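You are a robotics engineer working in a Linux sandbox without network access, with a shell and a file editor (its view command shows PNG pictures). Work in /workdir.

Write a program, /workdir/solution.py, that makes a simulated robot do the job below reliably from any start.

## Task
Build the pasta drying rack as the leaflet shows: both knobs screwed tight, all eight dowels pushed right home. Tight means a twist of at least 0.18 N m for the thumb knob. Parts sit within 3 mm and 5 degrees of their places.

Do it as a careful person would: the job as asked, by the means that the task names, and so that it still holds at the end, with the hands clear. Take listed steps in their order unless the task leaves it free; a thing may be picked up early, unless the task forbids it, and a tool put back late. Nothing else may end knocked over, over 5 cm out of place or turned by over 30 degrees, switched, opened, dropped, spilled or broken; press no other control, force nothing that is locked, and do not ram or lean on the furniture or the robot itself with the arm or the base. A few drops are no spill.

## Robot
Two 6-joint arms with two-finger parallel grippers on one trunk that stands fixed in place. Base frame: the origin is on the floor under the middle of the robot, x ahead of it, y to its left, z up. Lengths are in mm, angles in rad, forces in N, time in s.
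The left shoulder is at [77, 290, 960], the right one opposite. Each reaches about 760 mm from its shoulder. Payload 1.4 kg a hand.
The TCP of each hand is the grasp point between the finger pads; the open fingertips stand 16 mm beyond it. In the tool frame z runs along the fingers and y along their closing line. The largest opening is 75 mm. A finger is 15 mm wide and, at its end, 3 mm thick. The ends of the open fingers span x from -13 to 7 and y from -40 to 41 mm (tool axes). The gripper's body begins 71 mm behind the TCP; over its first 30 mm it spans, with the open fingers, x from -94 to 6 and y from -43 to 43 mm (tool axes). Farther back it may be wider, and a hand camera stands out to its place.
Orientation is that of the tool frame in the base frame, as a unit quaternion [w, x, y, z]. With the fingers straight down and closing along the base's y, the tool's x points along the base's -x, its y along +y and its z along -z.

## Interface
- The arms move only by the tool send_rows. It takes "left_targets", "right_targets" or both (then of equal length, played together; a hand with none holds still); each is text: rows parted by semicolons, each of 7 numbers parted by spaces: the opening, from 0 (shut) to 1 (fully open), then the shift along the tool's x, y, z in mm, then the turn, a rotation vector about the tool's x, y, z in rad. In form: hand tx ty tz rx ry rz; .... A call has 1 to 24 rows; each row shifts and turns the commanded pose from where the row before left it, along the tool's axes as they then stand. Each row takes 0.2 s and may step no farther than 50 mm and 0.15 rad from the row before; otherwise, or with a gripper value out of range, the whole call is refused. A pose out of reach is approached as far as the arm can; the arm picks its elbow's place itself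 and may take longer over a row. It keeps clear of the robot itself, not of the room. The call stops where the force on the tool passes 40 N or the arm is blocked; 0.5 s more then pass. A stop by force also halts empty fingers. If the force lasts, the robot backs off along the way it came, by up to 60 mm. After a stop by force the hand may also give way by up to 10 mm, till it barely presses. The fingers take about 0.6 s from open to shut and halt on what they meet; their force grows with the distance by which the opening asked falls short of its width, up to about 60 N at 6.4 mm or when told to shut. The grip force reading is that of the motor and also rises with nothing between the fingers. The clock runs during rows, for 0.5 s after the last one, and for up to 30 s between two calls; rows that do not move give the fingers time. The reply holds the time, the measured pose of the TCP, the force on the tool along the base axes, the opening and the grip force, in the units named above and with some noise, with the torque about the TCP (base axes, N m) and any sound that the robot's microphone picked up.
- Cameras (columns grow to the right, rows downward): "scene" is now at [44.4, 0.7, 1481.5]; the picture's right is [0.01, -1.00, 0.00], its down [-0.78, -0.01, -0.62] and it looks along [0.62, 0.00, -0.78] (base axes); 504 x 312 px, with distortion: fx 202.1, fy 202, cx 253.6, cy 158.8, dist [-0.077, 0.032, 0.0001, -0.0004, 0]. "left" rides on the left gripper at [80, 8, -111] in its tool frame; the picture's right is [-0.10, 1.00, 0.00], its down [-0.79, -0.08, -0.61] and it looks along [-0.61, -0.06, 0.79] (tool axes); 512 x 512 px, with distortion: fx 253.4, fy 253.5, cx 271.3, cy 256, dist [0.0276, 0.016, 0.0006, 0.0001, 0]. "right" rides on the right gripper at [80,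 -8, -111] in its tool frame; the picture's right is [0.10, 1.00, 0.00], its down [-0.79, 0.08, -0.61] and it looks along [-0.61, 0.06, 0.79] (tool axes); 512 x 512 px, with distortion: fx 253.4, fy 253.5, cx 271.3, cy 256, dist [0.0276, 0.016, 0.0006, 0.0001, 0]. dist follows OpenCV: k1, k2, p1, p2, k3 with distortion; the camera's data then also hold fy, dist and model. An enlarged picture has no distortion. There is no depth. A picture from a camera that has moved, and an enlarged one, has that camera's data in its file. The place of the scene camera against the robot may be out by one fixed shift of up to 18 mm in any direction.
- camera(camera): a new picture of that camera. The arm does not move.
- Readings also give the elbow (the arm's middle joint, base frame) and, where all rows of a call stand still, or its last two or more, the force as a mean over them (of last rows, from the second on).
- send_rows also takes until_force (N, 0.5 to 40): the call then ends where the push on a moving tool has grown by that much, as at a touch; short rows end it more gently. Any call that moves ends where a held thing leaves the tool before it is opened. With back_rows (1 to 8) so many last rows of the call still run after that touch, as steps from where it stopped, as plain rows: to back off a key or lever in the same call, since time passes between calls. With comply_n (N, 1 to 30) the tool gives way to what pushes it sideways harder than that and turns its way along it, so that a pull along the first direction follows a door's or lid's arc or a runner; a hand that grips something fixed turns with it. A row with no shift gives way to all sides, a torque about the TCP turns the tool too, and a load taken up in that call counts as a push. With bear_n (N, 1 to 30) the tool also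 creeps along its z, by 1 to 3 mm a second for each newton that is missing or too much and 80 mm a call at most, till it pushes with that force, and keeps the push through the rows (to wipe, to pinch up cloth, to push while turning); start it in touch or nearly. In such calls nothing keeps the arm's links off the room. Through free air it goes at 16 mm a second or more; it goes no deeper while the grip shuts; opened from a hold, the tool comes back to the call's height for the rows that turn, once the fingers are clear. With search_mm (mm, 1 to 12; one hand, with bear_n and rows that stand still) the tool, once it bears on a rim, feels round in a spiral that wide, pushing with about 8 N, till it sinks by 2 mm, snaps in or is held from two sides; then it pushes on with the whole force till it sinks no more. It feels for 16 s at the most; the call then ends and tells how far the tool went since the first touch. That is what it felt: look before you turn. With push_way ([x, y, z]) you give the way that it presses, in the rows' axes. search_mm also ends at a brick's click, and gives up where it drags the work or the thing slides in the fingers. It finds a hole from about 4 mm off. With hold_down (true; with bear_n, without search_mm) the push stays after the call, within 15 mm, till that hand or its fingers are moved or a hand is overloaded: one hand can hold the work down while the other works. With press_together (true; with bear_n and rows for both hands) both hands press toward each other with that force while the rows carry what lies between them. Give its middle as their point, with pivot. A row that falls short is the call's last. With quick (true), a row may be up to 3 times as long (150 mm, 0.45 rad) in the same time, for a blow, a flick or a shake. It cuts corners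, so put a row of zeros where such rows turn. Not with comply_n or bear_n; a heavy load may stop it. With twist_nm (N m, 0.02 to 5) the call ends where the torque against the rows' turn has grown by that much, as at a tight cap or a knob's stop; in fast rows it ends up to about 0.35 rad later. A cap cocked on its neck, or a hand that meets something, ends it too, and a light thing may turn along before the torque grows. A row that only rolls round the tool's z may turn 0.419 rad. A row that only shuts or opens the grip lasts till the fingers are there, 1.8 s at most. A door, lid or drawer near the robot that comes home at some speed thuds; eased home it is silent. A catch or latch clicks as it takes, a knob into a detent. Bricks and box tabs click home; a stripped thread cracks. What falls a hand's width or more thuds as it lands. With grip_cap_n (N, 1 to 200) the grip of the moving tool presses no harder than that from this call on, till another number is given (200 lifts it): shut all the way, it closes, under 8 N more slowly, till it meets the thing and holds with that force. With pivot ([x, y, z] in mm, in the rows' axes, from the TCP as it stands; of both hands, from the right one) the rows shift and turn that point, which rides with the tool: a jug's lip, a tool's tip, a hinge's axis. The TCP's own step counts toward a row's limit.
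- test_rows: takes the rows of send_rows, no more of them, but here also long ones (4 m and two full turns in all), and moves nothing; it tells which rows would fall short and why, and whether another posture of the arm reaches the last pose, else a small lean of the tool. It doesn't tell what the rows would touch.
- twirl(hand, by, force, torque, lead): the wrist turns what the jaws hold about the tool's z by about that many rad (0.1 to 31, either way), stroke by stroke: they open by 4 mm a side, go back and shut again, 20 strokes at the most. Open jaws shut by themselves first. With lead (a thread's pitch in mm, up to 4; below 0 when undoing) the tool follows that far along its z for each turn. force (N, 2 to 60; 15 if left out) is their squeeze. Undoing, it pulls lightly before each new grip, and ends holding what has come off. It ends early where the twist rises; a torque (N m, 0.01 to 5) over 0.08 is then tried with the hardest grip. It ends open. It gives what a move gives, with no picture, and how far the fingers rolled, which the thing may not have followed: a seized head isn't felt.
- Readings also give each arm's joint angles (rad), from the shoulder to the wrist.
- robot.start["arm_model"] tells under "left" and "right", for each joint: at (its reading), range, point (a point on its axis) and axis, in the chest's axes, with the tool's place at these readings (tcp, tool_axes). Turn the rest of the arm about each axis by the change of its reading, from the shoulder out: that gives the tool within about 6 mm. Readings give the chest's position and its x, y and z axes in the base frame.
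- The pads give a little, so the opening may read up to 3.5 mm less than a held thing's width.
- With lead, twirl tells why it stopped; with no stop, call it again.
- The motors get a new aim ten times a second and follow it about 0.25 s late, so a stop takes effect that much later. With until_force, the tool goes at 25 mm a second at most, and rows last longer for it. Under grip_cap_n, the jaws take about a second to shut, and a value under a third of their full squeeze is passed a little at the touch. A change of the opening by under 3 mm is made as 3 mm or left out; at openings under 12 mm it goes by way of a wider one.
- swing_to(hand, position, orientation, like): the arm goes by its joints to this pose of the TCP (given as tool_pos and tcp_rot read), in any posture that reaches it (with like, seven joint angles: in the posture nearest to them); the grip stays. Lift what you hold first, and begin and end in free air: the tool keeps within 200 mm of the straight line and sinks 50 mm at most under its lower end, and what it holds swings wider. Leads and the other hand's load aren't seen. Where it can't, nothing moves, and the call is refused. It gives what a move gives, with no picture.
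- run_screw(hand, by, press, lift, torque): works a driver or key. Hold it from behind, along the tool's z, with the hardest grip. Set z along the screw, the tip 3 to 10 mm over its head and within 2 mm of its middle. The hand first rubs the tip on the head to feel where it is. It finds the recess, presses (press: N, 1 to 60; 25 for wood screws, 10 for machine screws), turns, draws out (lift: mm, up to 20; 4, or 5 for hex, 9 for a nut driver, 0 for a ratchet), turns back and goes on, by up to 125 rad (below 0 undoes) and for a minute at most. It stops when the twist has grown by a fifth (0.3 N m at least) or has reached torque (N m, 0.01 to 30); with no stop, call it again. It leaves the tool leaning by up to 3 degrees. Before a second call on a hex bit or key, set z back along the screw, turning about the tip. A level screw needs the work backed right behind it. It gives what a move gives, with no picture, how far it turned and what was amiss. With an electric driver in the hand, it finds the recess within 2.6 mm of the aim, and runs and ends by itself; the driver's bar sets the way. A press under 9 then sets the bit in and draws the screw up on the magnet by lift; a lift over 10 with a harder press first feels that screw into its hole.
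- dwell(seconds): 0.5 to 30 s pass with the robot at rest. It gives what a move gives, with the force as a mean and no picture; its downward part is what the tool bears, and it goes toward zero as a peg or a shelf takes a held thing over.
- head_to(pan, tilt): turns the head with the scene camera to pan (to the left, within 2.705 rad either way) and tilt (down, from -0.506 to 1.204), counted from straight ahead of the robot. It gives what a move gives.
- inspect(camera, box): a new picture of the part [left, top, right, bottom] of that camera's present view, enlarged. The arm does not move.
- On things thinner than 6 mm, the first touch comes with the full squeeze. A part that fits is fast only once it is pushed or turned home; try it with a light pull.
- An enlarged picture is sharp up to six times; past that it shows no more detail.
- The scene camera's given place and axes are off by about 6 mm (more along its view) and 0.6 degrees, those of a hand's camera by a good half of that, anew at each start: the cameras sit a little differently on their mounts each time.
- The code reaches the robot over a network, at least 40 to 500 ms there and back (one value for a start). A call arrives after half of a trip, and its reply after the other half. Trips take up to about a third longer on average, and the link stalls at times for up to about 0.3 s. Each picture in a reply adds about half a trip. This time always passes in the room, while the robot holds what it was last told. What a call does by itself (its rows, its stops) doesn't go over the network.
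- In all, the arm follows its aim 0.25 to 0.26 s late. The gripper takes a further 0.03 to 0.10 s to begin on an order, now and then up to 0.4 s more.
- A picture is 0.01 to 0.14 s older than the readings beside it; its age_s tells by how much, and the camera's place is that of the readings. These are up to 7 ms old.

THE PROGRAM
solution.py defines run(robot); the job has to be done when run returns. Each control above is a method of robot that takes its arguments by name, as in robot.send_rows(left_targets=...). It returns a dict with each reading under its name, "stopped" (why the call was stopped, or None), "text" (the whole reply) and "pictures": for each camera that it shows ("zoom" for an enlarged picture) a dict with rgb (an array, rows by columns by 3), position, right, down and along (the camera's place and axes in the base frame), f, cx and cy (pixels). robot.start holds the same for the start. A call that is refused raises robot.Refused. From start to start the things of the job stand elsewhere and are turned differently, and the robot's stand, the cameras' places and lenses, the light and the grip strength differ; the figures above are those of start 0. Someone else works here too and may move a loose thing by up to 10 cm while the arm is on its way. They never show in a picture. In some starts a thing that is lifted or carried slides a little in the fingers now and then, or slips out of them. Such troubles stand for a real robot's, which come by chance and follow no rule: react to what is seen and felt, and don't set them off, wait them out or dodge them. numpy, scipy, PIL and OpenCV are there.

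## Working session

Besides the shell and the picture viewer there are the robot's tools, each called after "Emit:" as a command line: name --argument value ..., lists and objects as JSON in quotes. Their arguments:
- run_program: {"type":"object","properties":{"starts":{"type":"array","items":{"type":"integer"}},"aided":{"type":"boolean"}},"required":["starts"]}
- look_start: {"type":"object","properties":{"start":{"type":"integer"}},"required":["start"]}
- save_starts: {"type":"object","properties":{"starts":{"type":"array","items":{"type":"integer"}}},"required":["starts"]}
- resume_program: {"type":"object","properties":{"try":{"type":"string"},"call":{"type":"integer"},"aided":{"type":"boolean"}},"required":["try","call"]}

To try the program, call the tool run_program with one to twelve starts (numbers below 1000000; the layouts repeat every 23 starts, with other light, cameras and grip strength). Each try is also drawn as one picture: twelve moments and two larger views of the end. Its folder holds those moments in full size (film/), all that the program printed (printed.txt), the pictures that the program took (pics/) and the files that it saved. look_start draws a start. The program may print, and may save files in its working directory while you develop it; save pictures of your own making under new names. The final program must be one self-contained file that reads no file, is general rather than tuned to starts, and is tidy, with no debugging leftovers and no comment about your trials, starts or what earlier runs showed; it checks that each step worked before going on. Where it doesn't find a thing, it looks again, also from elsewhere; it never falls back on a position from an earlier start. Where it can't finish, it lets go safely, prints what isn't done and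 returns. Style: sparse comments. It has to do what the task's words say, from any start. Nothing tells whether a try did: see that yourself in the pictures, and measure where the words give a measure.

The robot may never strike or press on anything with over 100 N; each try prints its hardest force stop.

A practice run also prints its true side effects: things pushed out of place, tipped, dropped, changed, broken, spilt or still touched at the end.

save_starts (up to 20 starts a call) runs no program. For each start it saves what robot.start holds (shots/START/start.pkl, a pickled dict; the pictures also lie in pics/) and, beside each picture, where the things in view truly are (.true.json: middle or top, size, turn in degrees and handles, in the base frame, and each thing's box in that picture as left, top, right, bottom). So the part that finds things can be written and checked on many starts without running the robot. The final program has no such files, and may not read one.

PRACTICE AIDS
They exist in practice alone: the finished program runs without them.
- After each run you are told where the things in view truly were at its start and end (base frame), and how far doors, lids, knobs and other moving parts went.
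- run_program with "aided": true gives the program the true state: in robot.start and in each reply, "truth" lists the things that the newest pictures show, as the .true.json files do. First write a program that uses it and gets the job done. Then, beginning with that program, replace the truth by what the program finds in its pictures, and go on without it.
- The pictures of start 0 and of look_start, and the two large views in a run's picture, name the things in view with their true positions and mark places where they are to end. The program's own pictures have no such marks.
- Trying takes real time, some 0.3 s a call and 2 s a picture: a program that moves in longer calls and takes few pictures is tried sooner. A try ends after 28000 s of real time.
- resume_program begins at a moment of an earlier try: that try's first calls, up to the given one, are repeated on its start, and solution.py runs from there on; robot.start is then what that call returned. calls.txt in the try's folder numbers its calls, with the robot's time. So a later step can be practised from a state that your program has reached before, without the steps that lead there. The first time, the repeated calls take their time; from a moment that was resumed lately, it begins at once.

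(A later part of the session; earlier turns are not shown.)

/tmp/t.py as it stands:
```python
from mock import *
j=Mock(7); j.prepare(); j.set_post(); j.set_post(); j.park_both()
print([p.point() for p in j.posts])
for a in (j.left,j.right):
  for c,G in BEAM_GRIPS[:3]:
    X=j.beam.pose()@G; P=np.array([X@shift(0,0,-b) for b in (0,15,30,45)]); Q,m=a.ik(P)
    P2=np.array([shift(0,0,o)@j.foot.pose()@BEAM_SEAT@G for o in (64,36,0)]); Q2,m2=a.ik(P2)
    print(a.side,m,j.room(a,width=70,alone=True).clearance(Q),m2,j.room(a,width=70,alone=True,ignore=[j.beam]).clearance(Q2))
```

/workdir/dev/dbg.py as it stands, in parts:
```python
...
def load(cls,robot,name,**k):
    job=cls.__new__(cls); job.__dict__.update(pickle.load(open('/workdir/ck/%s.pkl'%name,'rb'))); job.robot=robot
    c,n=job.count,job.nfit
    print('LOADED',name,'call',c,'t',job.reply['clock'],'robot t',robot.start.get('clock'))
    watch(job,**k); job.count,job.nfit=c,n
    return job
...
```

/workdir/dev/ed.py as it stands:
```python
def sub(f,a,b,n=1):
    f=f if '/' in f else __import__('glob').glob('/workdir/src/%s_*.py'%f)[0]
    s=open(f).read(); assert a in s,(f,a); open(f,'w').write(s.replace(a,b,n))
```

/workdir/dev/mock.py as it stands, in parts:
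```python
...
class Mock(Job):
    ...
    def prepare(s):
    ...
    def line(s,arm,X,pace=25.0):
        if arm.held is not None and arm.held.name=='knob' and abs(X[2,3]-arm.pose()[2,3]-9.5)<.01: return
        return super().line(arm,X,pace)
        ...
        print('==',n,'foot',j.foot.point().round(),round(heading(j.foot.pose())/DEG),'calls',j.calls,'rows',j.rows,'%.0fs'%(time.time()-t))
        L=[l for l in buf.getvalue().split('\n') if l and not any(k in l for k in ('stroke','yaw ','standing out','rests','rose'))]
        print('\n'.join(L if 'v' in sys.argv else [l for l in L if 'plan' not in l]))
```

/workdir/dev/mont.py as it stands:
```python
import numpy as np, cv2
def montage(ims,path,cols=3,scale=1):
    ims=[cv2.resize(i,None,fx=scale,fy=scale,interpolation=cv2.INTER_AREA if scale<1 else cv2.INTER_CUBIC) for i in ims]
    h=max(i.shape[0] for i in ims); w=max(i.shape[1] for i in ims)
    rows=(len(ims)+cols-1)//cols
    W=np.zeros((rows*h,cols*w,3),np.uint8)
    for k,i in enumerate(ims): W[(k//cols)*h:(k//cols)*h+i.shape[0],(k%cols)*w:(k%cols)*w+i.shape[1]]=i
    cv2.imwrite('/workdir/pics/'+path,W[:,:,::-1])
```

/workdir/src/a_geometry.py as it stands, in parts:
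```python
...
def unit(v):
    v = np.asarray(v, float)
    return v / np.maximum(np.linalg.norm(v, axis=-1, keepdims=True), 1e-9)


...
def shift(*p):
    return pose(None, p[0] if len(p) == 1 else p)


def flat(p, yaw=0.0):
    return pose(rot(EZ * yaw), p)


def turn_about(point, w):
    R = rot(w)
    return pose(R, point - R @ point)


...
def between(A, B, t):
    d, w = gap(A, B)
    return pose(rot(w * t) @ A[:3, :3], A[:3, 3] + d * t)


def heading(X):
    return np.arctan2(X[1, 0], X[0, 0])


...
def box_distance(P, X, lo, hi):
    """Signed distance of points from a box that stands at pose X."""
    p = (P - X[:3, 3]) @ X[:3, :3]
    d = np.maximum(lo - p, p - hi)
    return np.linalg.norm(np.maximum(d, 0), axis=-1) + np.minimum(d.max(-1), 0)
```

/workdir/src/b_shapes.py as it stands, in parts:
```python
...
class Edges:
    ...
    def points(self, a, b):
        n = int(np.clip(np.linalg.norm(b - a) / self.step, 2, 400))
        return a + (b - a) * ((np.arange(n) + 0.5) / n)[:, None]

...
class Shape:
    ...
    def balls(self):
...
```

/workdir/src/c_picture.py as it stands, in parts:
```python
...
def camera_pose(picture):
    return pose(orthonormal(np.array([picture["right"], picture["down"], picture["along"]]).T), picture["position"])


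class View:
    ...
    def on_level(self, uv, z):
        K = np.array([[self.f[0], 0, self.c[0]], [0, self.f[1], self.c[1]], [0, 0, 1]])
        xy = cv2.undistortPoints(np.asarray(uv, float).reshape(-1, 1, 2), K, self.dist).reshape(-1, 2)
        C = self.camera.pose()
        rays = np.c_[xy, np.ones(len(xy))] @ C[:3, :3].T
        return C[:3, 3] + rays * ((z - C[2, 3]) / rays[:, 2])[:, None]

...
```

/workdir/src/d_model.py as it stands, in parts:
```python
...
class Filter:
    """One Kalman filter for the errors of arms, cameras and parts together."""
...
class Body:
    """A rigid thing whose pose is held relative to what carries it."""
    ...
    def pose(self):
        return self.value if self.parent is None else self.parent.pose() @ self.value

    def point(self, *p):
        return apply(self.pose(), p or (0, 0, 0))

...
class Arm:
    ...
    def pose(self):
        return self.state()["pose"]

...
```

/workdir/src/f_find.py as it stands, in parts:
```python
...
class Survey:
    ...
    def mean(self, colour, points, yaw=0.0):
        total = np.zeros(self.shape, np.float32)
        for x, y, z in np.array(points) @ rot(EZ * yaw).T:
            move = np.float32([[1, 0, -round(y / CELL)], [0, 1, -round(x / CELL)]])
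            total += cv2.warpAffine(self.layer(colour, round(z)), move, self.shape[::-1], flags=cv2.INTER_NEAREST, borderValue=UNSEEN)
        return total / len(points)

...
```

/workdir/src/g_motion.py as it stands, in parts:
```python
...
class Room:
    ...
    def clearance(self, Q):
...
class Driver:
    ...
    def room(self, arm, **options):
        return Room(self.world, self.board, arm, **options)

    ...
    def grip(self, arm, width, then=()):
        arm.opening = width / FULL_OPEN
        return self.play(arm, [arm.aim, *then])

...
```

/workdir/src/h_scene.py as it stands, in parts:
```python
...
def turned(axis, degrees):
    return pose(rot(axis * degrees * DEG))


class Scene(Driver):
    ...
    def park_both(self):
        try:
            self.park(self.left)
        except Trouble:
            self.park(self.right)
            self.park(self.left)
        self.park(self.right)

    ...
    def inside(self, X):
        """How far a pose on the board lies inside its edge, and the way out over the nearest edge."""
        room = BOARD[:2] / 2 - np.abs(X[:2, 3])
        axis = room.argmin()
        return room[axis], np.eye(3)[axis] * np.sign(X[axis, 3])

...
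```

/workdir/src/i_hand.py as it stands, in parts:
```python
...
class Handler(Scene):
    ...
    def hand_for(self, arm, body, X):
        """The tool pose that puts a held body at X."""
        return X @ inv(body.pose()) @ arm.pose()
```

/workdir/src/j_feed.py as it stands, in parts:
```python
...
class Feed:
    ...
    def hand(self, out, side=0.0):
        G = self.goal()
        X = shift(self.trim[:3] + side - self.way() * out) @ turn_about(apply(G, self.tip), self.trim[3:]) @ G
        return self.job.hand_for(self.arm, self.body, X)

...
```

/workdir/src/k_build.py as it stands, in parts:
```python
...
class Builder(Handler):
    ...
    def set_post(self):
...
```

```bash
cd /workdir/dev; cat >> mock.py <<'E'
def culprit(room,q):
    C,r=room.arm.balls(q,room.width,room.load); out=[]
    for X,lo,hi in room.boxes:
        d=box_distance(C[0],X,lo,hi)-r; k=d.argmin(); out.append((round(d[k],1),int(k),C[0,k].round().tolist(),r[k],X[:3,3].round().tolist(),lo.tolist(),hi.tolist()))
    return sorted(out)[:3]
E
cat >> /tmp/t.py <<'E'
G=BEAM_GRIPS[0][1]; a=j.left
for c in culprit(j.room(a,width=70,alone=True,ignore=[j.beam]),a.ik(j.foot.pose()@BEAM_SEAT@G)[0]): print(c)
E
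PYTHONPATH=.:$PYTHONPATH python3 /tmp/t.py | tail -3
```

```text
(np.float64(-3.1), 5, [132.0, 229.0, 1211.0], np.float64(48.0), [0.0, 0.0, 0.0], [-200.0, -190.0, 0.0], [110.0, 190.0, 1500.0])
(np.float64(24.2), 54, [264.0, 28.0, 1004.0], np.float64(26.0), [310.0, 28.0, 754.0], [-3.0, -3.0, 188.0], [3.0, 3.0, 224.0])
(np.float64(44.6), 54, [264.0, 28.0, 1004.0], np.float64(26.0), [310.0, 28.0, 754.0], [-12.0, -12.0, 18.0], [12.0, 12.0, 188.0])
```

```bash
cd /workdir; ls runs/026_start7/film | head -20; python3 -c "
import cv2;print(cv2.imread('runs/026_start7/film.png').shape)"
```

```text
00_188s.png
01_189s.png
02_200s.png
03_223s.png
04_236s.png
05_249s.png
06_263s.png
07_267s.png
08_283s.png
09_314s.png
10_323s.png
11_323s.png
(1000, 1280, 3)
```

View /workdir/runs/026_start7/film.png

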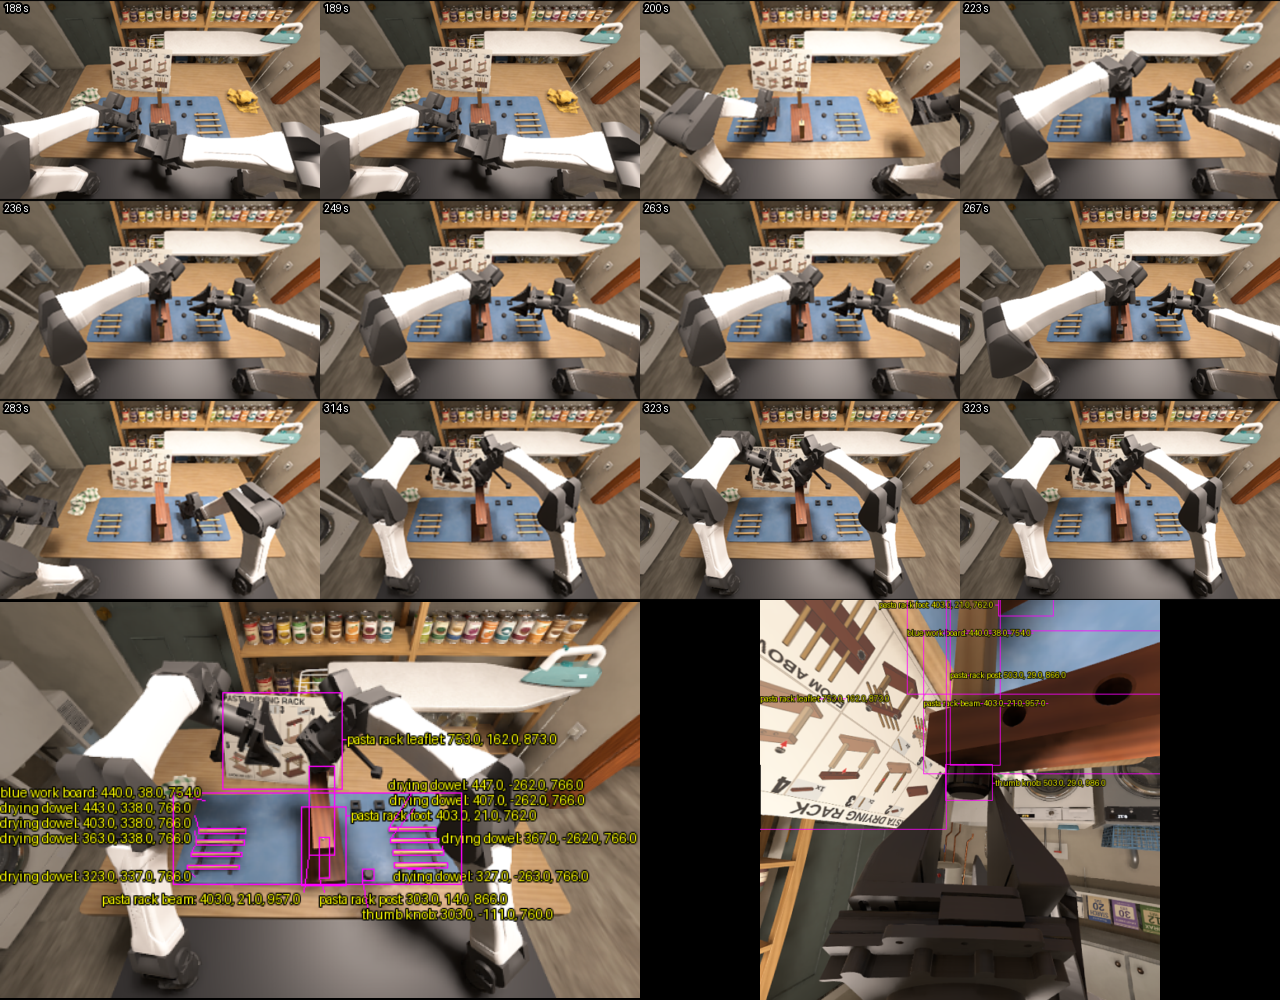

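```bash
cd /workdir/dev; cat > /tmp/e.py <<'E'
from ed import sub
sub('g','''TRUNK = (np.array([-200, -190, 0.0]), np.array([110, 190, 1500.0]))''','''TRUNK = np.array([((-200, -420, 0), (160, 420, 878)), ((-200, -70, 0), (70, 70, 1500))], float)''')
sub('g','''+ [(np.eye(4), *TRUNK)]''','''+ [(np.eye(4), *box) for box in TRUNK]''')
E
python3 - < /tmp/e.py; time python3 mock.py 7 v; time python3 mock.py
```

```text
== 7 foot [400.  28. 762.] 0 calls 585 rows 2464 8s
   plan right post [540. -92. 752.] 0 0 1 0.26
   plan right post [ 540. -172.  752.] 0 0 2 0.23
   plan left beam [459. 193. 767.] 0 0 0 0.27
   plan left knob [ 445. -124.  752.] 16 1 17 0.25
   swing right 45.0 84.0 -12.0
   plan left knob [ 303. -111.  752.] 13 0 6 0.28
   swing left 40.0 0.0 -96.0
   plan left dowel [325. 338. 766.] 17 0 9 0.26
   plan left dowel [365. 338. 766.] 17 0 8 0.27
   plan left dowel [405. 338. 766.] 17 0 8 0.27
   plan left dowel [445. 338. 766.] 17 0 8 0.27
   plan right dowel [ 325. -262.  766.] 17 0 5 0.26
   plan right dowel [ 365. -262.  766.] 17 0 6 0.26
   plan right dowel [ 405. -262.  766.] 17 0 6 0.27
   plan right dowel [ 445. -262.  766.] 17 0 6 0.27
== 0 foot [495.   1. 762.] 2 calls 109 rows 284 2s
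TROUBLE no knob lies where a hand can bring it to its place
TROUBLE no knob lies where a hand can bring it to its place
TROUBLE no knob lies where a hand can bring it to its place
TROUBLE no knob lies where a hand can bring it to its place
TROUBLE no knob lies where a hand can bring it to its place
FAILED no knob lies where a hand can bring it to its place
== 1 foot [426. 118. 762.] 0 calls 583 rows 2484 9s
   swing left 50.0 27.0 -69.0
   swing right 40.0 105.0 9.0
== 2 foot [517.  82. 762.] 1 calls 603 rows 2471 7s
   swing left 29.999999999999996 -18.0 -72.0
   swing left 40.0 14.999999999999998 -78.0
== 3 foot [369.  -1. 762.] 1 calls 585 rows 2496 8s
   swing left 45.0 12.0 -84.0
   swing right 40.0 102.0 6.0
== 4 foot [459.   0. 762.] 0 calls 594 rows 2537 7s
   swing left 35.0 -18.0 -81.0
   swing left 40.0 3.0 -93.0
== 5 foot [458.   6. 762.] 0 calls 68 rows 191 1s
TROUBLE no beam lies where a hand can bring it to its place
TROUBLE no beam lies where a hand can bring it to its place
TROUBLE no beam lies where a hand can bring it to its place
TROUBLE no beam lies where a hand can bring it to its place
TROUBLE no beam lies where a hand can bring it to its place
FAILED no beam lies where a hand can bring it to its place
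== 6 foot [446.  66. 762.] 0 calls 584 rows 2482 8s
   swing left 45.0 21.0 -72.0
   swing left 40.0 9.0 -87.0
== 7 foot [400.  28. 762.] 0 calls 585 rows 2464 8s
   swing right 45.0 84.0 -12.0
   swing left 40.0 0.0 -96.0
== 8 foot [416.  50. 762.] 0 calls 584 rows 2526 12s
   swing left 45.0 18.0 -75.0
   swing left 40.0 3.0 -93.0
== 9 foot [474.  24. 762.] 0 calls 596 rows 2540 8s
   swing left 45.0 3.0 -59.99999999999999
   swing left 40.0 6.0 -90.0
== 10 foot [478.   5. 762.] 0 calls 608 rows 2558 8s
   swing left 35.0 -18.0 -75.0
   swing left 40.0 6.0 -90.0
== 11 foot [469. -12. 762.] 0 calls 607 rows 2560 8s
   swing right 35.0 78.0 18.0
   swing left 40.0 3.0 -93.0
== 12 foot [397.   1. 762.] 0 calls 587 rows 2526 7s
   swing left 45.0 12.0 -81.0
   swing left 45.0 -3.0 -99.0
== 13 foot [401.  -1. 762.] -1 calls 580 rows 2454 7s
   swing right 45.0 81.0 -14.999999999999998
   swing left 40.0 -3.0 -99.0
== 14 foot [416.  -6. 762.] 0 calls 583 rows 2490 7s
   swing right 45.0 81.0 -14.999999999999998
   swing right 45.0 96.0 0.0
== 15 foot [455. -23. 762.] 0 calls 599 rows 2463 10s
   swing right 45.0 69.0 -12.0
   swing left 40.0 0.0 -96.0
== 16 foot [461. -14. 762.] 0 calls 602 rows 2568 7s
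   swing right 45.0 66.0 -6.0
   swing right 40.0 90.0 -3.0
== 17 foot [468.  77. 762.] 0 calls 583 rows 2496 7s
   swing left 45.0 21.0 -69.0
   swing left 40.0 12.0 -84.0
== 18 foot [443.  -2. 762.] 0 calls 600 rows 2542 8s
   swing right 45.0 72.0 -9.0
   swing left 35.0 0.0 -96.0
== 19 foot [447. -10. 762.] 0 calls 598 rows 2616 9s
   swing right 45.0 72.0 -9.0
   swing left 40.0 0.0 -96.0
== 20 foot [461.  -2. 762.] 0 calls 593 rows 2536 7s
   swing right 45.0 63.0 0.0
   swing left 40.0 3.0 -93.0
== 21 foot [460.  12. 762.] 0 calls 595 rows 2505 10s
   swing left 45.0 6.0 -66.0
   swing left 35.0 3.0 -93.0
== 22 foot [405. -11. 762.] 0 calls 580 rows 2465 7s
   swing right 45.0 81.0 -14.999999999999998
   swing left 45.0 -3.0 -99.0
real	0m8.026s
user	0m9.730s
sys	0m0.105s

real	2m52.761s
user	3m26.899s
sys	0m0.751s
```

```bash
cd /workdir/dev; cat > /tmp/e.py <<'E'
from ed import sub
sub('b','"red", 1.8, BEAM[1], 70.0','"red", 1.8, BEAM[1], 62.0')
sub('k','''        grid = np.stack(np.meshgrid(np.arange(-180, 61, 10), np.arange(-120, 121, 10), np.linspace(0, 1, 5)), -1).reshape(-1, 3)
        cost = np.linalg.norm((start[:2, 3] + grid[:, :2] - BEST_PLACE) * (1, 0.7), axis=1) \\
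            + 0.12 * np.linalg.norm(grid[:, :2], axis=1) + 3 * np.abs(heading(start) / DEG * grid[:, 2])
        room, least = self.room(arm, ignore=[self.foot, arm.held], alone=True), min(apart(start), 45)
        for dx, dy, keep in grid[np.argsort(cost)]:
            target = flat(start[:3, 3] + (dx, dy, 0), heading(start) * keep)
            if self.inside(inv(self.board.pose()) @ target)[0] < 72 or apart(target) < least:
                continue
            path = [between(start, target, t) for t in np.linspace(0, 1, 12)]
            Q, margin = arm.ik(np.array([self.hand_for(arm, arm.held, X @ seat) for X in path]))
            if min(map(apart, path)) > min(least - 1, 22) and margin.min() > 0.03 and room.clearance(Q).min() > 8:
                return target
''','''        cost = lambda X: np.linalg.norm((X[:2, 3] - BEST_PLACE) * (1, 0.6)) + 0.12 * np.linalg.norm(gap(start, X)[0]) \\
            + 3 * abs(heading(X) / DEG) + 0.15 * max(48 - apart(X), 0) ** 2
        targets = [flat(start[:3, 3] + (dx, dy, 0), heading(start) * keep)
                   for dx in range(-220, 61, 10) for dy in range(-140, 141, 10) for keep in (0, 0.3, 0.6, 1)]
        targets = [X for X in targets if self.inside(inv(self.board.pose()) @ X)[0] > 70]
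        room = self.room(arm, ignore=[self.foot, arm.held], alone=True)
        for target in sorted(targets, key=cost):
            path = [between(start, target, t) for t in np.linspace(0, 1, 12)]
            Q, margin = arm.ik(np.array([self.hand_for(arm, arm.held, X @ seat) for X in path]))
            if min(map(apart, path)) > min(apart(start) - 2, 20) and margin.min() > 0.03 and room.clearance(Q).min() > 8:
                return target
''')
sub('k','''FIRST_TURN, KNOB_GAP = 62, STUD_TOP - POST_TOP - BEAM[2]
''','')
sub('k','''[turned(EZ, -FIRST_TURN * t) for t in (0.5, 1)])''','''[turned(EZ, -18), turned(EZ, -36)])''')
sub('k','''            swing = [turn_about(top, -EZ * a * DEG) @ X for a in np.linspace(0, FIRST_TURN, 12)[1:]]
''','''            swing = np.array([turn_about(top, -EZ * a * DEG) @ X for a in range(6, 67, 6)])
            Q, margin = arm.ik(swing)
            free = (margin > 0.03) & (self.room(arm, ignore=[knob]).clearance(Q) > 1)
            swing = swing[:max(np.r_[free, False].argmin(), 4)]
''')
sub('k','''self.wound[knob] = FIRST_TURN * DEG''','''self.wound[knob] = len(swing) * 6 * DEG''')
sub('k','''print('   rose', knob.point()[2] - level)''','''print('   turned', len(swing) * 6, 'rose', knob.point()[2] - level)''')
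sub('i','''+ 0.05 * margin - costs''','''+ 0.05 * margin - costs - np.linalg.norm(body.point() - arm.points[0]) / 4000''')
E
python3 - < /tmp/e.py; sed -i "s/'rests','rose'/'rests'/" mock.py; time python3 mock.py 0 2 3 5 9 10 v | cut -c1-100
```

```text
== 0 foot [495.   1. 762.] 2 calls 603 rows 2533 8s
   plan right post [ 681. -194.  752.] 0 0 1 0.1
   plan right post [ 681. -114.  752.] 0 1 1 0.04
   plan left beam [471. 155. 767.] 0 4 0 0.11
   plan right knob [ 432. -150.  752.] 15 2 22 0.01
   turned 24 rose 0.0
   swing left 29.999999999999996 -18.0 -75.0
   plan right knob [ 621. -136.  752.] 20 0 21 0.12
   turned 48 rose 0.0
   swing left 40.0 6.0 -90.0
   plan left dowel [466. 316. 766.] 17 0 11 0.14
   plan left dowel [506. 316. 766.] 17 0 10 0.13
   plan left dowel [546. 316. 766.] 17 0 9 0.13
   plan left dowel [586. 316. 766.] 17 0 8 0.12
   plan right dowel [ 466. -284.  766.] 17 0 3 0.14
   plan right dowel [ 506. -284.  766.] 17 0 4 0.13
   plan right dowel [ 546. -284.  766.] 17 0 5 0.13
   plan right dowel [ 586. -284.  766.] 17 0 6 0.12
== 2 foot [447.  72. 762.] 0 calls 584 rows 2508 9s
   plan right post [ 600.65 -126.22  752.  ] 0 0 4 0.1
   plan right post [599.25 -46.23 752.  ] 0 1 1 0.09
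   plan left beam [475. 221. 767.] 0 0 0 0.16
   plan left knob [349. -90. 752.] 12 1 17 0.12
   turned 66 rose 0.0
   swing left 45.0 21.0 -72.0
   plan right knob [531. -36. 752.] 18 0 24 0.13
   turned 66 rose 0.0
   swing left 40.0 9.0 -87.0
   plan left dowel [376.78 379.95 766.  ] 17 0 10 0.17
   plan left dowel [416.78 380.65 766.  ] 17 0 8 0.16
   plan left dowel [456.77 381.34 766.  ] 17 0 8 0.16
   plan left dowel [496.76 382.04 766.  ] 17 0 8 0.15
   plan right dowel [ 387.25 -219.96  766.  ] 17 0 3 0.15
   plan right dowel [ 427.25 -219.26  766.  ] 17 0 4 0.15
   plan right dowel [ 467.24 -218.57  766.  ] 17 0 5 0.15
   plan right dowel [ 507.23 -217.87  766.  ] 17 0 6 0.14
== 3 foot [399.  -1. 762.] 0 calls 586 rows 2483 7s
   plan right post [ 526.32 -194.71  752.  ] 0 0 1 0.14
   plan right post [ 527.72 -114.73  752.  ] 0 0 2 0.1
   plan left beam [473. 132. 767.] 0 0 0 0.15
   plan right knob [ 218. -111.  740.] 28 0 22 0.18
   turned 54 rose 0.0
   swing left 45.0 14.999999999999998 -81.0
   plan right knob [ 453. -104.  752.] 17 0 15 0.16
   turned 66 rose 0.0
   swing right 40.0 99.0 3.0
   plan left dowel [320.25 318.96 766.  ] 17 0 9 0.18
   plan left dowel [360.25 318.26 766.  ] 17 0 8 0.18
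   plan left dowel [400.24 317.57 766.  ] 17 0 8 0.18
   plan left dowel [440.23 316.87 766.  ] 17 0 8 0.17
   plan right dowel [ 309.78 -280.95  766.  ] 18 0 5 0.19
   plan right dowel [ 349.78 -281.65  766.  ] 17 0 6 0.18
   plan right dowel [ 389.77 -282.34  766.  ] 17 0 6 0.18
   plan right dowel [ 429.76 -283.04  766.  ] 17 0 6 0.17
== 5 foot [398.  -4. 762.] 0 calls 76 rows 231 1s
   plan right post [ 538. -204.  752.] 0 0 1 0.14
   plan right post [ 538. -124.  752.] 0 0 2 0.1
TROUBLE no beam lies where a hand can bring it to its place
TROUBLE no beam lies where a hand can bring it to its place
TROUBLE no beam lies where a hand can bring it to its place
TROUBLE no beam lies where a hand can bring it to its place
TROUBLE no beam lies where a hand can bring it to its place
FAILED no beam lies where a hand can bring it to its place
== 9 foot [464.  34. 762.] 0 calls 603 rows 2560 9s
   plan right post [ 653. -195.  752.] 0 0 4 0.08
   plan right post [ 653. -115.  752.] 0 0 1 0.1
   plan left beam [545. 196. 767.] 0 0 0 0.14
   plan left knob [408. -83. 752.] 15 2 16 0.1
   turned 60 rose 0.0
   !! margin -0.25 line line
   swing left 45.0 12.0 -66.0
   !! margin -0.15 go travel
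   plan right knob [ 543. -125.  752.] 16 0 24 0.14
   turned 66 rose 0.0
   swing right 40.0 96.0 0.0
   plan left dowel [438. 315. 766.] 17 0 10 0.15
   plan left dowel [478. 315. 766.] 17 0 9 0.15
   plan left dowel [518. 315. 766.] 17 0 8 0.14
   plan left dowel [558. 315. 766.] 17 0 7 0.13
   plan right dowel [ 438. -285.  766.] 17 0 3 0.15
   plan right dowel [ 478. -285.  766.] 17 0 4 0.14
   plan right dowel [ 518. -285.  766.] 17 0 5 0.14
   plan right dowel [ 558. -285.  766.] 17 0 7 0.13
== 10 foot [468.  -5. 762.] 0 calls 605 rows 2534 8s
   plan right post [ 645.27 -232.38  752.  ] 0 0 4 0.09
   plan right post [ 642.48 -152.43  752.  ] 0 0 1 0.11
   plan left beam [499. 114. 767.] 0 2 0 0.12
   plan right knob [ 403. -111.  752.] 17 2 22 0.13
   turned 24 rose 0.0
   swing right 35.0 78.0 18.0
   plan right knob [ 553. -131.  752.] 18 0 23 0.14
   turned 66 rose 0.0
   swing left 40.0 3.0 -93.0
   plan left dowel [412.6 269.8 766. ] 53 0 10 0.15
   plan left dowel [452.58 271.2  766.  ] 53 0 9 0.15
   plan left dowel [492.55 272.6  766.  ] 17 0 8 0.15
   plan left dowel [532.53 273.99 766.  ] 55 0 8 0.14
   plan right dowel [ 433.54 -329.83  766.  ] 53 0 4 0.15
   plan right dowel [ 473.52 -328.43  766.  ] 54 0 5 0.15
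   plan right dowel [ 513.49 -327.04  766.  ] 54 0 6 0.14
   plan right dowel [ 553.47 -325.64  766.  ] 17 0 7 0.13
real	0m42.161s
user	0m50.321s
sys	0m0.307s
```

```bash
cd /workdir/dev; cat > /tmp/e.py <<'E'
from ed import sub
sub('i','''    def draw_back(self, arm, opening, back=STAND_OFF):
        arm.held = None
        self.grip(arm, opening)
        X = arm.pose()
        for up in (0, 0.5, 1):
            away = shift(0, 0, up * back) @ X @ shift(0, 0, (up - 1) * back)
            if arm.ik(away)[1] > 0:
                break
        self.line(arm, away, 15)
''','''    def stand_off(self, arm, X):
        """A pose within reach from which the open fingers can go straight to X."""
        level = unit(X[:3, 2] * (1, 1, 0))
        ways = (-X[:3, 2], unit(EZ - X[:3, 2]), unit(0.4 * EZ - level), unit(0.15 * EZ - level))
        poses = np.array([shift(way * STAND_OFF) @ X @ turned(EY, -ease) for ease in (0, 6) for way in ways])
        return poses[np.minimum(arm.ik(poses)[1], 0.03).argmax()]

    def draw_back(self, arm, opening):
        arm.held = None
        self.grip(arm, opening)
        self.line(arm, self.stand_off(arm, arm.pose()), 15)
''')
sub('k','''self.go(arm, hand(first) @ shift(0, 0, -STAND_OFF), opening)''','''self.go(arm, self.stand_off(arm, hand(first)), opening)''')
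E
python3 - < /tmp/e.py; cat > /tmp/t.py <<'E'
from mock import *
j=Mock(5); j.prepare(); j.set_post(); j.set_post(); j.park_both()
print([p.point() for p in j.posts],j.beam.point())
a=j.left
for c,G in BEAM_GRIPS:
    X=j.beam.pose()@G; P=np.array([X@shift(0,0,-b) for b in (0,15,30,45)]); Q,m=a.ik(P)
    print(a.side,m,j.room(a,width=62,alone=True).clearance(Q), culprit(j.room(a,width=62,alone=True),Q[3])[0])
E
PYTHONPATH=.:$PYTHONPATH python3 /tmp/t.py
```

```text
   plan right post [ 538. -204.  752.] 0 0 1 0.14
   standing out post 0.0
   plan right post [ 538. -124.  752.] 0 0 2 0.1
   standing out post 0.0
[array([298.,  -4., 754.]), array([498.,  -4., 754.])] [328. 109. 767.]
left [0.56 0.54 0.53 0.53] [ -4.05 -13.28 -22.51 -31.75] (np.float64(-31.7), 54, [154.0, 106.0, 849.0], np.float64(26.0), [0.0, 0.0, 0.0], [-200.0, -420.0, 0.0], [160.0, 420.0, 878.0])
left [0.51 0.5  0.49 0.49] [-24.04 -33.28 -42.51 -51.74] (np.float64(-51.7), 54, [134.0, 106.0, 849.0], np.float64(26.0), [0.0, 0.0, 0.0], [-200.0, -420.0, 0.0], [160.0, 420.0, 878.0])
left [0.49 0.47 0.46 0.45] [ -7.55 -17.96 -28.38 -38.8 ] (np.float64(-38.8), 54, [147.0, 106.0, 831.0], np.float64(26.0), [0.0, 0.0, 0.0], [-200.0, -420.0, 0.0], [160.0, 420.0, 878.0])
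left [0.44 0.43 0.42 0.42] [-27.54 -37.96 -48.37 -58.79] (np.float64(-58.8), 54, [127.0, 106.0, 831.0], np.float64(26.0), [0.0, 0.0, 0.0], [-200.0, -420.0, 0.0], [160.0, 420.0, 878.0])
left [0.42 0.4  0.38 0.38] [ -9.46 -20.95 -32.43 -43.92] (np.float64(-43.9), 54, [142.0, 106.0, 813.0], np.float64(26.0), [0.0, 0.0, 0.0], [-200.0, -420.0, 0.0], [160.0, 420.0, 878.0])
left [0.38 0.36 0.36 0.35] [-29.45 -40.94 -52.43 -63.91] (np.float64(-63.9), 54, [122.0, 105.0, 813.0], np.float64(26.0), [0.0, 0.0, 0.0], [-200.0, -420.0, 0.0], [160.0, 420.0, 878.0])
left [0.64 0.63 0.62 0.62] [  0.99  -6.96 -14.9  -22.85] (np.float64(-22.9), 54, [163.0, 106.0, 867.0], np.float64(26.0), [0.0, 0.0, 0.0], [-200.0, -420.0, 0.0], [160.0, 420.0, 878.0])
left [0.58 0.57 0.57 0.57] [-19.   -26.95 -34.9  -37.48] (np.float64(-37.5), 54, [143.0, 106.0, 867.0], np.float64(26.0), [0.0, 0.0, 0.0], [-200.0, -420.0, 0.0], [160.0, 420.0, 878.0])
```

```bash
cd /workdir; ls runs/020_start7/pics | grep png | head -40; cd dev; python3 - <<'E'
import glob,cv2
from mont import montage
fs=[f for f in sorted(glob.glob('/workdir/runs/020_start7/pics/*.png')) if 'left' in f or 'right' in f][:12]
print([f[-14:] for f in fs])
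montage([cv2.imread(f)[:,:,::-1] for f in fs],'m.png',4)
E
```

```text
000_left.png
000_right.png
000_scene.png
005_scene.png
006_zoom.png
007_zoom.png
008_zoom.png
011_left.png
013_left.png
016_left.png
020_left.png
024_right.png
027_right.png
029_right.png
032_right.png
034_zoom.png
['s/000_left.png', '/000_right.png', 's/011_left.png', 's/013_left.png', 's/016_left.png', 's/020_left.png', '/024_right.png', '/027_right.png', '/029_right.png', '/032_right.png']
```

View /workdir/pics/m.png

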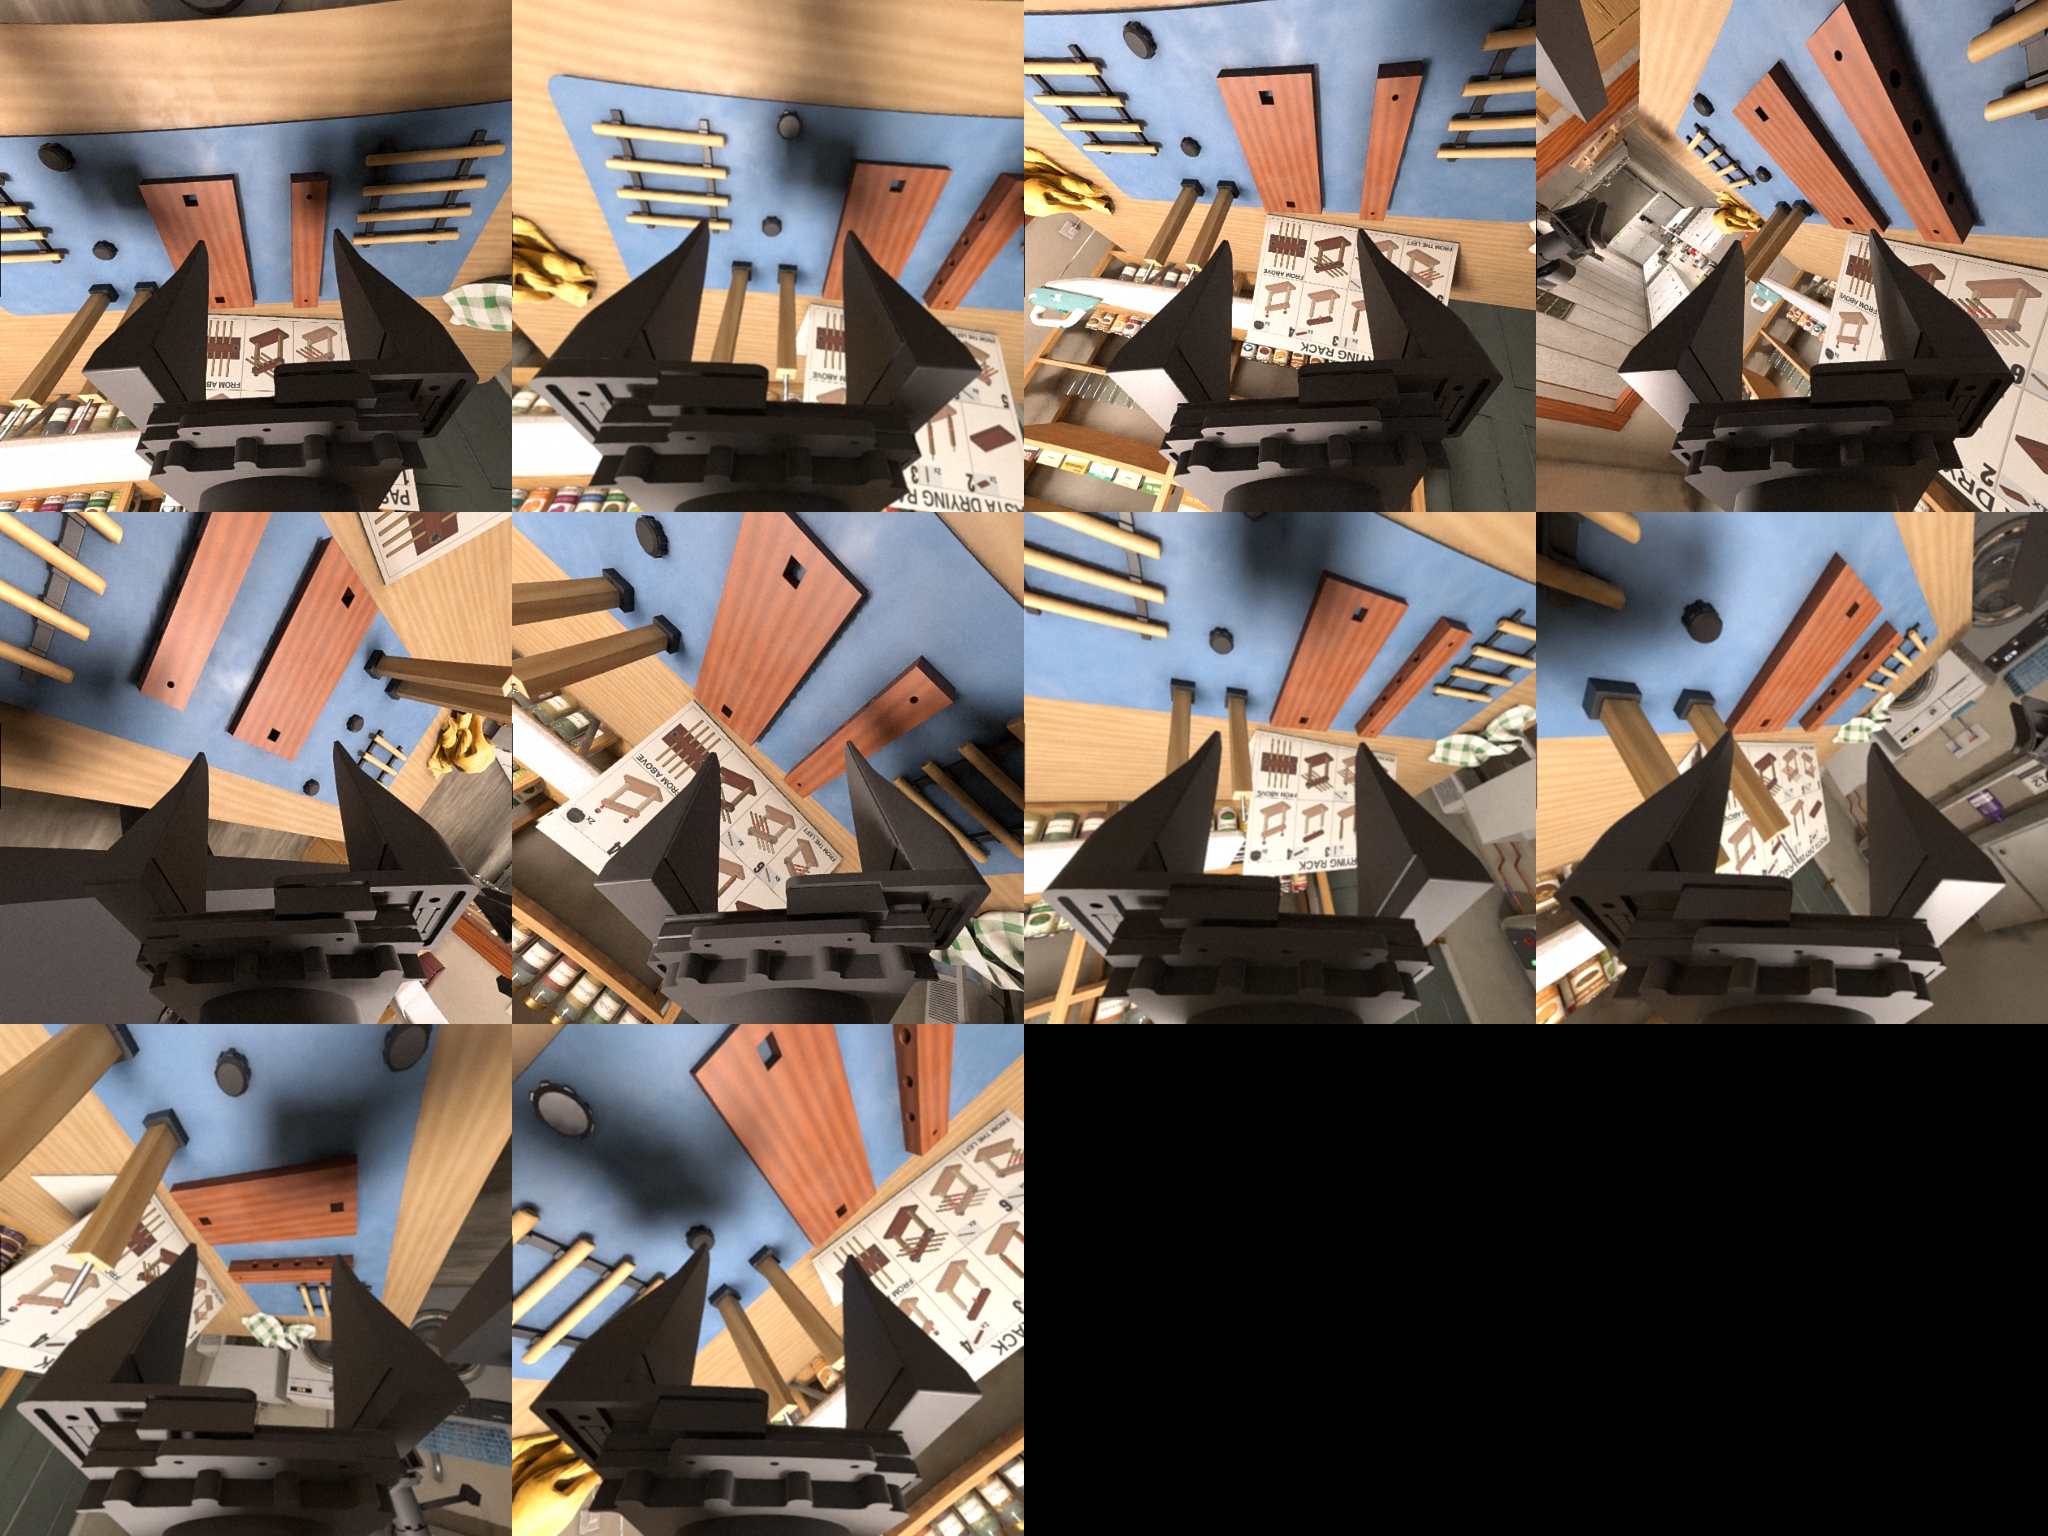

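```bash
cd /workdir/dev; python3 - <<'E'
from dbg import *
import json
def view(p):
    d=json.load(open(p+'.json')); d['rgb']=cv2.imread(p+'.png')[:,:,::-1]
    c=Body(Filter(),None,camera_pose(d),np.zeros(6)); return View(d,c)
v=view('/workdir/runs/020_start7/pics/016_left'); print(v.camera.point())
s=view('/workdir/runs/020_start7/pics/005_scene')
col=s.rgb[:,252].mean(1); print([(i,int(col[i])) for i in range(225,275,2)])
for z in (900,890,880,860,840,820,800): print(z,'top',v.on_level([(2,390),(100,385)],z)[:,:2].round().tolist(),'low',v.on_level([(2,335),(90,338)],z)[:,:2].round().tolist(), 'scene',s.on_level([(252,r) for r in (245,250,255)],z)[:,0].round())
E
```

```text
[ 383.6  258.6 1061.8]
[(225, 184), (227, 185), (229, 200), (231, 193), (233, 197), (235, 203), (237, 191), (239, 195), (241, 186), (243, 193), (245, 198), (247, 191), (249, 36), (251, 155), (253, 151), (255, 151), (257, 151), (259, 151), (261, 149), (263, 149), (265, 149), (267, 149), (269, 148), (271, 148), (273, 146)]
900 top [[205.0, 260.0], [202.0, 211.0]] low [[245.0, 268.0], [244.0, 229.0]] scene [167. 154. 142.]
890 top [[194.0, 260.0], [191.0, 208.0]] low [[237.0, 268.0], [236.0, 227.0]] scene [169. 156. 143.]
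880 top [[183.0, 260.0], [179.0, 205.0]] low [[228.0, 269.0], [227.0, 225.0]] scene [171. 158. 145.]
860 top [[161.0, 260.0], [157.0, 199.0]] low [[211.0, 270.0], [210.0, 221.0]] scene [176. 162. 149.]
840 top [[139.0, 260.0], [135.0, 193.0]] low [[194.0, 271.0], [193.0, 218.0]] scene [180. 166. 152.]
820 top [[117.0, 260.0], [112.0, 187.0]] low [[177.0, 272.0], [175.0, 214.0]] scene [185. 170. 156.]
800 top [[95.0, 260.0], [90.0, 181.0]] low [[160.0, 273.0], [158.0, 210.0]] scene [189. 174. 159.]
```

```bash
cd /workdir/dev; python3 - <<'E'
from dbg import *
import json
def view(p):
    d=json.load(open(p+'.json')); d['rgb']=cv2.imread(p+'.png')[:,:,::-1]
    c=Body(Filter(),None,camera_pose(d),np.zeros(6)); return View(d,c)
s=view('/workdir/runs/020_start7/pics/005_scene')
col=s.rgb[:,252].mean(1); print([(i,int(col[i])) for i in range(273,312,2)])
s=view('/workdir/shots/0/pics/000_scene');col=s.rgb[:,252].mean(1); print([(i,int(col[i])) for i in range(250,270,1)])
for z in (880,860,850,840,820): print(z,s.on_level([(252,261)],z)[:,0].round())
for n in range(23):
    t=[t for c in ('scene',) for t in json.load(open(f'/workdir/shots/{n}/pics/000_{c}.true.json'))['things']]
    d=pickle.load(open(f'/workdir/shots/{n}/start.pkl','rb')); print(n,d['chest position'],end=' ')
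E
```

```text
[(273, 146), (275, 146), (277, 147), (279, 144), (281, 144), (283, 141), (285, 140), (287, 140), (289, 138), (291, 137), (293, 138), (295, 136), (297, 133), (299, 134), (301, 131), (303, 130), (305, 131), (307, 129), (309, 127), (311, 126)]
[(250, 30), (251, 30), (252, 29), (253, 29), (254, 28), (255, 29), (256, 30), (257, 32), (258, 33), (259, 34), (260, 29), (261, 92), (262, 143), (263, 140), (264, 140), (265, 140), (266, 138), (267, 136), (268, 134), (269, 137)]
880 [164.]
860 [168.]
850 [170.]
840 [172.]
820 [176.]
0 [0.0, 0.0, 960.0] 1 [0.0, 0.1, 960.0] 2 [-0.0, -0.0, 959.8] 3 [-0.0, -0.2, 959.8] 4 [-0.0, -0.2, 959.9] 5 [-0.1, -0.0, 960.1] 6 [0.0, 0.0, 959.8] 7 [-0.1, -0.1, 960.0] 8 [0.1, -0.0, 960.1] 9 [-0.0, 0.0, 960.0] 10 [-0.1, -0.1, 959.9] 11 [0.2, 0.0, 959.9] 12 [0.0, 0.1, 960.0] 13 [-0.1, 0.0, 960.0] 14 [0.0, -0.1, 959.9] 15 [-0.0, -0.0, 960.0] 16 [0.0, 0.1, 960.0] 17 [0.1, 0.0, 960.0] 18 [0.1, 0.1, 959.9] 19 [0.0, -0.1, 960.0] 20 [-0.1, 0.2, 959.9] 21 [0.1, 0.0, 959.8] 22 [0.1, -0.1, 959.9] 
```

```bash
cd /workdir/dev
cat > /tmp/e.py <<'E'
from ed import sub
sub('g','''((-200, -420, 0), (160, 420, 878))''','''((-200, -420, 795), (172, 420, 872))''')
sub('k','''for pitch in (52, 46, 40, 58) for x in (-5, -25)]''','''for pitch in (52, 46, 40, 58, 64) for x in (-5, -25, 15, 35)]''')
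sub('k','''[400.0, 0.0]''','''[415.0, 0.0]''')
E
python3 - < /tmp/e.py; (python3 mock.py 0 1 2 3 4 5 6 7 8 9 10 11 > /tmp/m1 &  python3 mock.py 12 13 14 15 16 17 18 19 20 21 22 > /tmp/m2; wait); cat /tmp/m1 /tmp/m2 | tr '\n' ' ' | sed 's/==/\n/g; s/\.0 / /g; s/  */ /g' | cut -c1-220
```

```text
 0 foot [495. 1. 762.] 2 calls 602 rows 2526 10s turned 24 rose 0 swing left 29.999999999999996 -18 -75 turned 54 rose 0 swing left 40 6 -90 
 1 foot [456. 128. 762.] 0 calls 582 rows 2501 12s turned 60 rose 0 swing left 50 29.999999999999996 -66 turned 60 rose 0 swing left 40 18 -78 
 2 foot [457. 72. 762.] 0 calls 582 rows 2481 12s turned 66 rose 0 swing left 45 24 -72 turned 66 rose 0 swing right 35 99 3 
 3 foot [419. -1. 762.] 0 calls 222 rows 1097 5s turned 60 rose 0 swing left 45 14.999999999999998 -81 TROUBLE no knob lies where a hand can bring it to its place TROUBLE no knob lies where a hand can bring it to its pla
 4 foot [459. 10. 762.] 0 calls 592 rows 2523 9s turned 24 rose 0 swing left 45 6 -66 turned 66 rose 0 swing left 40 3 -93 
 5 foot [418. -4. 762.] 0 calls 581 rows 2470 9s turned 60 rose 0 swing left 45 14.999999999999998 -81 turned 66 rose 0 swing right 45 96 0 
 6 foot [456. 76. 762.] 0 calls 587 rows 2548 11s turned 66 rose 0 swing left 45 21 -72 turned 66 rose 0 swing left 40 9 -84 
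 7 foot [420. 28. 762.] 0 calls 581 rows 2469 8s turned 48 rose 0 swing left 45 18 -78 turned 66 rose 0 swing right 40 99 3 
 8 foot [416. 50. 762.] 0 calls 583 rows 2507 11s turned 36 rose 0 swing left 45 18 -75 turned 66 rose 0 swing left 40 3 -93 
 9 foot [464. 34. 762.] 0 calls 602 rows 2531 13s turned 60 rose 0 swing left 45 12 -66 turned 66 rose 0 swing right 40 96 0 
 10 foot [468. -5. 762.] 0 calls 605 rows 2532 8s turned 24 rose 0 swing right 35 78 18 turned 66 rose 0 swing left 40 3 -93 
 11 foot [469. -12. 762.] 0 calls 608 rows 2555 8s turned 24 rose 0 swing right 35 78 18 turned 66 rose 0 swing left 40 3 -93 
 12 foot [417. 11. 762.] 0 calls 582 rows 2484 9s turned 66 rose 0 swing left 45 14.999999999999998 -81 turned 66 rose 0 swing left 45 0 -96 
 13 foot [451. 9. 762.] -2 calls 591 rows 2463 9s turned 60 rose 0 swing left 45 6 -69 turned 66 rose 0 swing left 40 3 -93 
 14 foot [416. -6. 762.] 0 calls 583 rows 2480 10s turned 60 rose 0 swing right 45 81 -14.999999999999998 turned 66 rose 0 swing right 45 96 0 
 15 foot [455. -33. 762.] 0 calls 585 rows 2495 9s turned 54 rose 0 swing right 45 69 -14.999999999999998 turned 66 rose 0 swing right 45 90 -6 
 16 foot [461. -14. 762.] 0 calls 593 rows 2551 9s turned 24 rose 0 swing right 45 66 -6 turned 66 rose 0 swing right 40 90 -3 
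 17 foot [468. 77. 762.] 0 calls 581 rows 2492 10s turned 60 rose 0 swing left 45 21 -69 turned 66 rose 0 swing left 40 12 -84 
 18 foot [453. -2. 762.] 0 calls 596 rows 2562 10s turned 24 rose 0 swing left 45 3 -66 turned 66 rose 0 swing left 40 3 -93 
 19 foot [447. -20. 762.] 0 calls 586 rows 2647 11s turned 54 rose 0 swing right 45 72 -12 turned 66 rose 0 swing left 40 0 -96 
 20 foot [461. -2. 762.] 0 calls 604 rows 2549 8s turned 24 rose 0 swing right 45 63 0 turned 66 rose 0 swing left 40 3 -93 
 21 foot [460. 2. 762.] 0 calls 603 rows 2553 8s turned 24 rose 0 swing left 45 0 -63 turned 60 rose 0 swing left 40 3 -93 
 22 foot [415. -11. 762.] 0 calls 581 rows 2472 8s turned 60 rose 0 swing right 45 81 -14.999999999999998 turned 66 rose 0 swing left 45 -3 -99 
```

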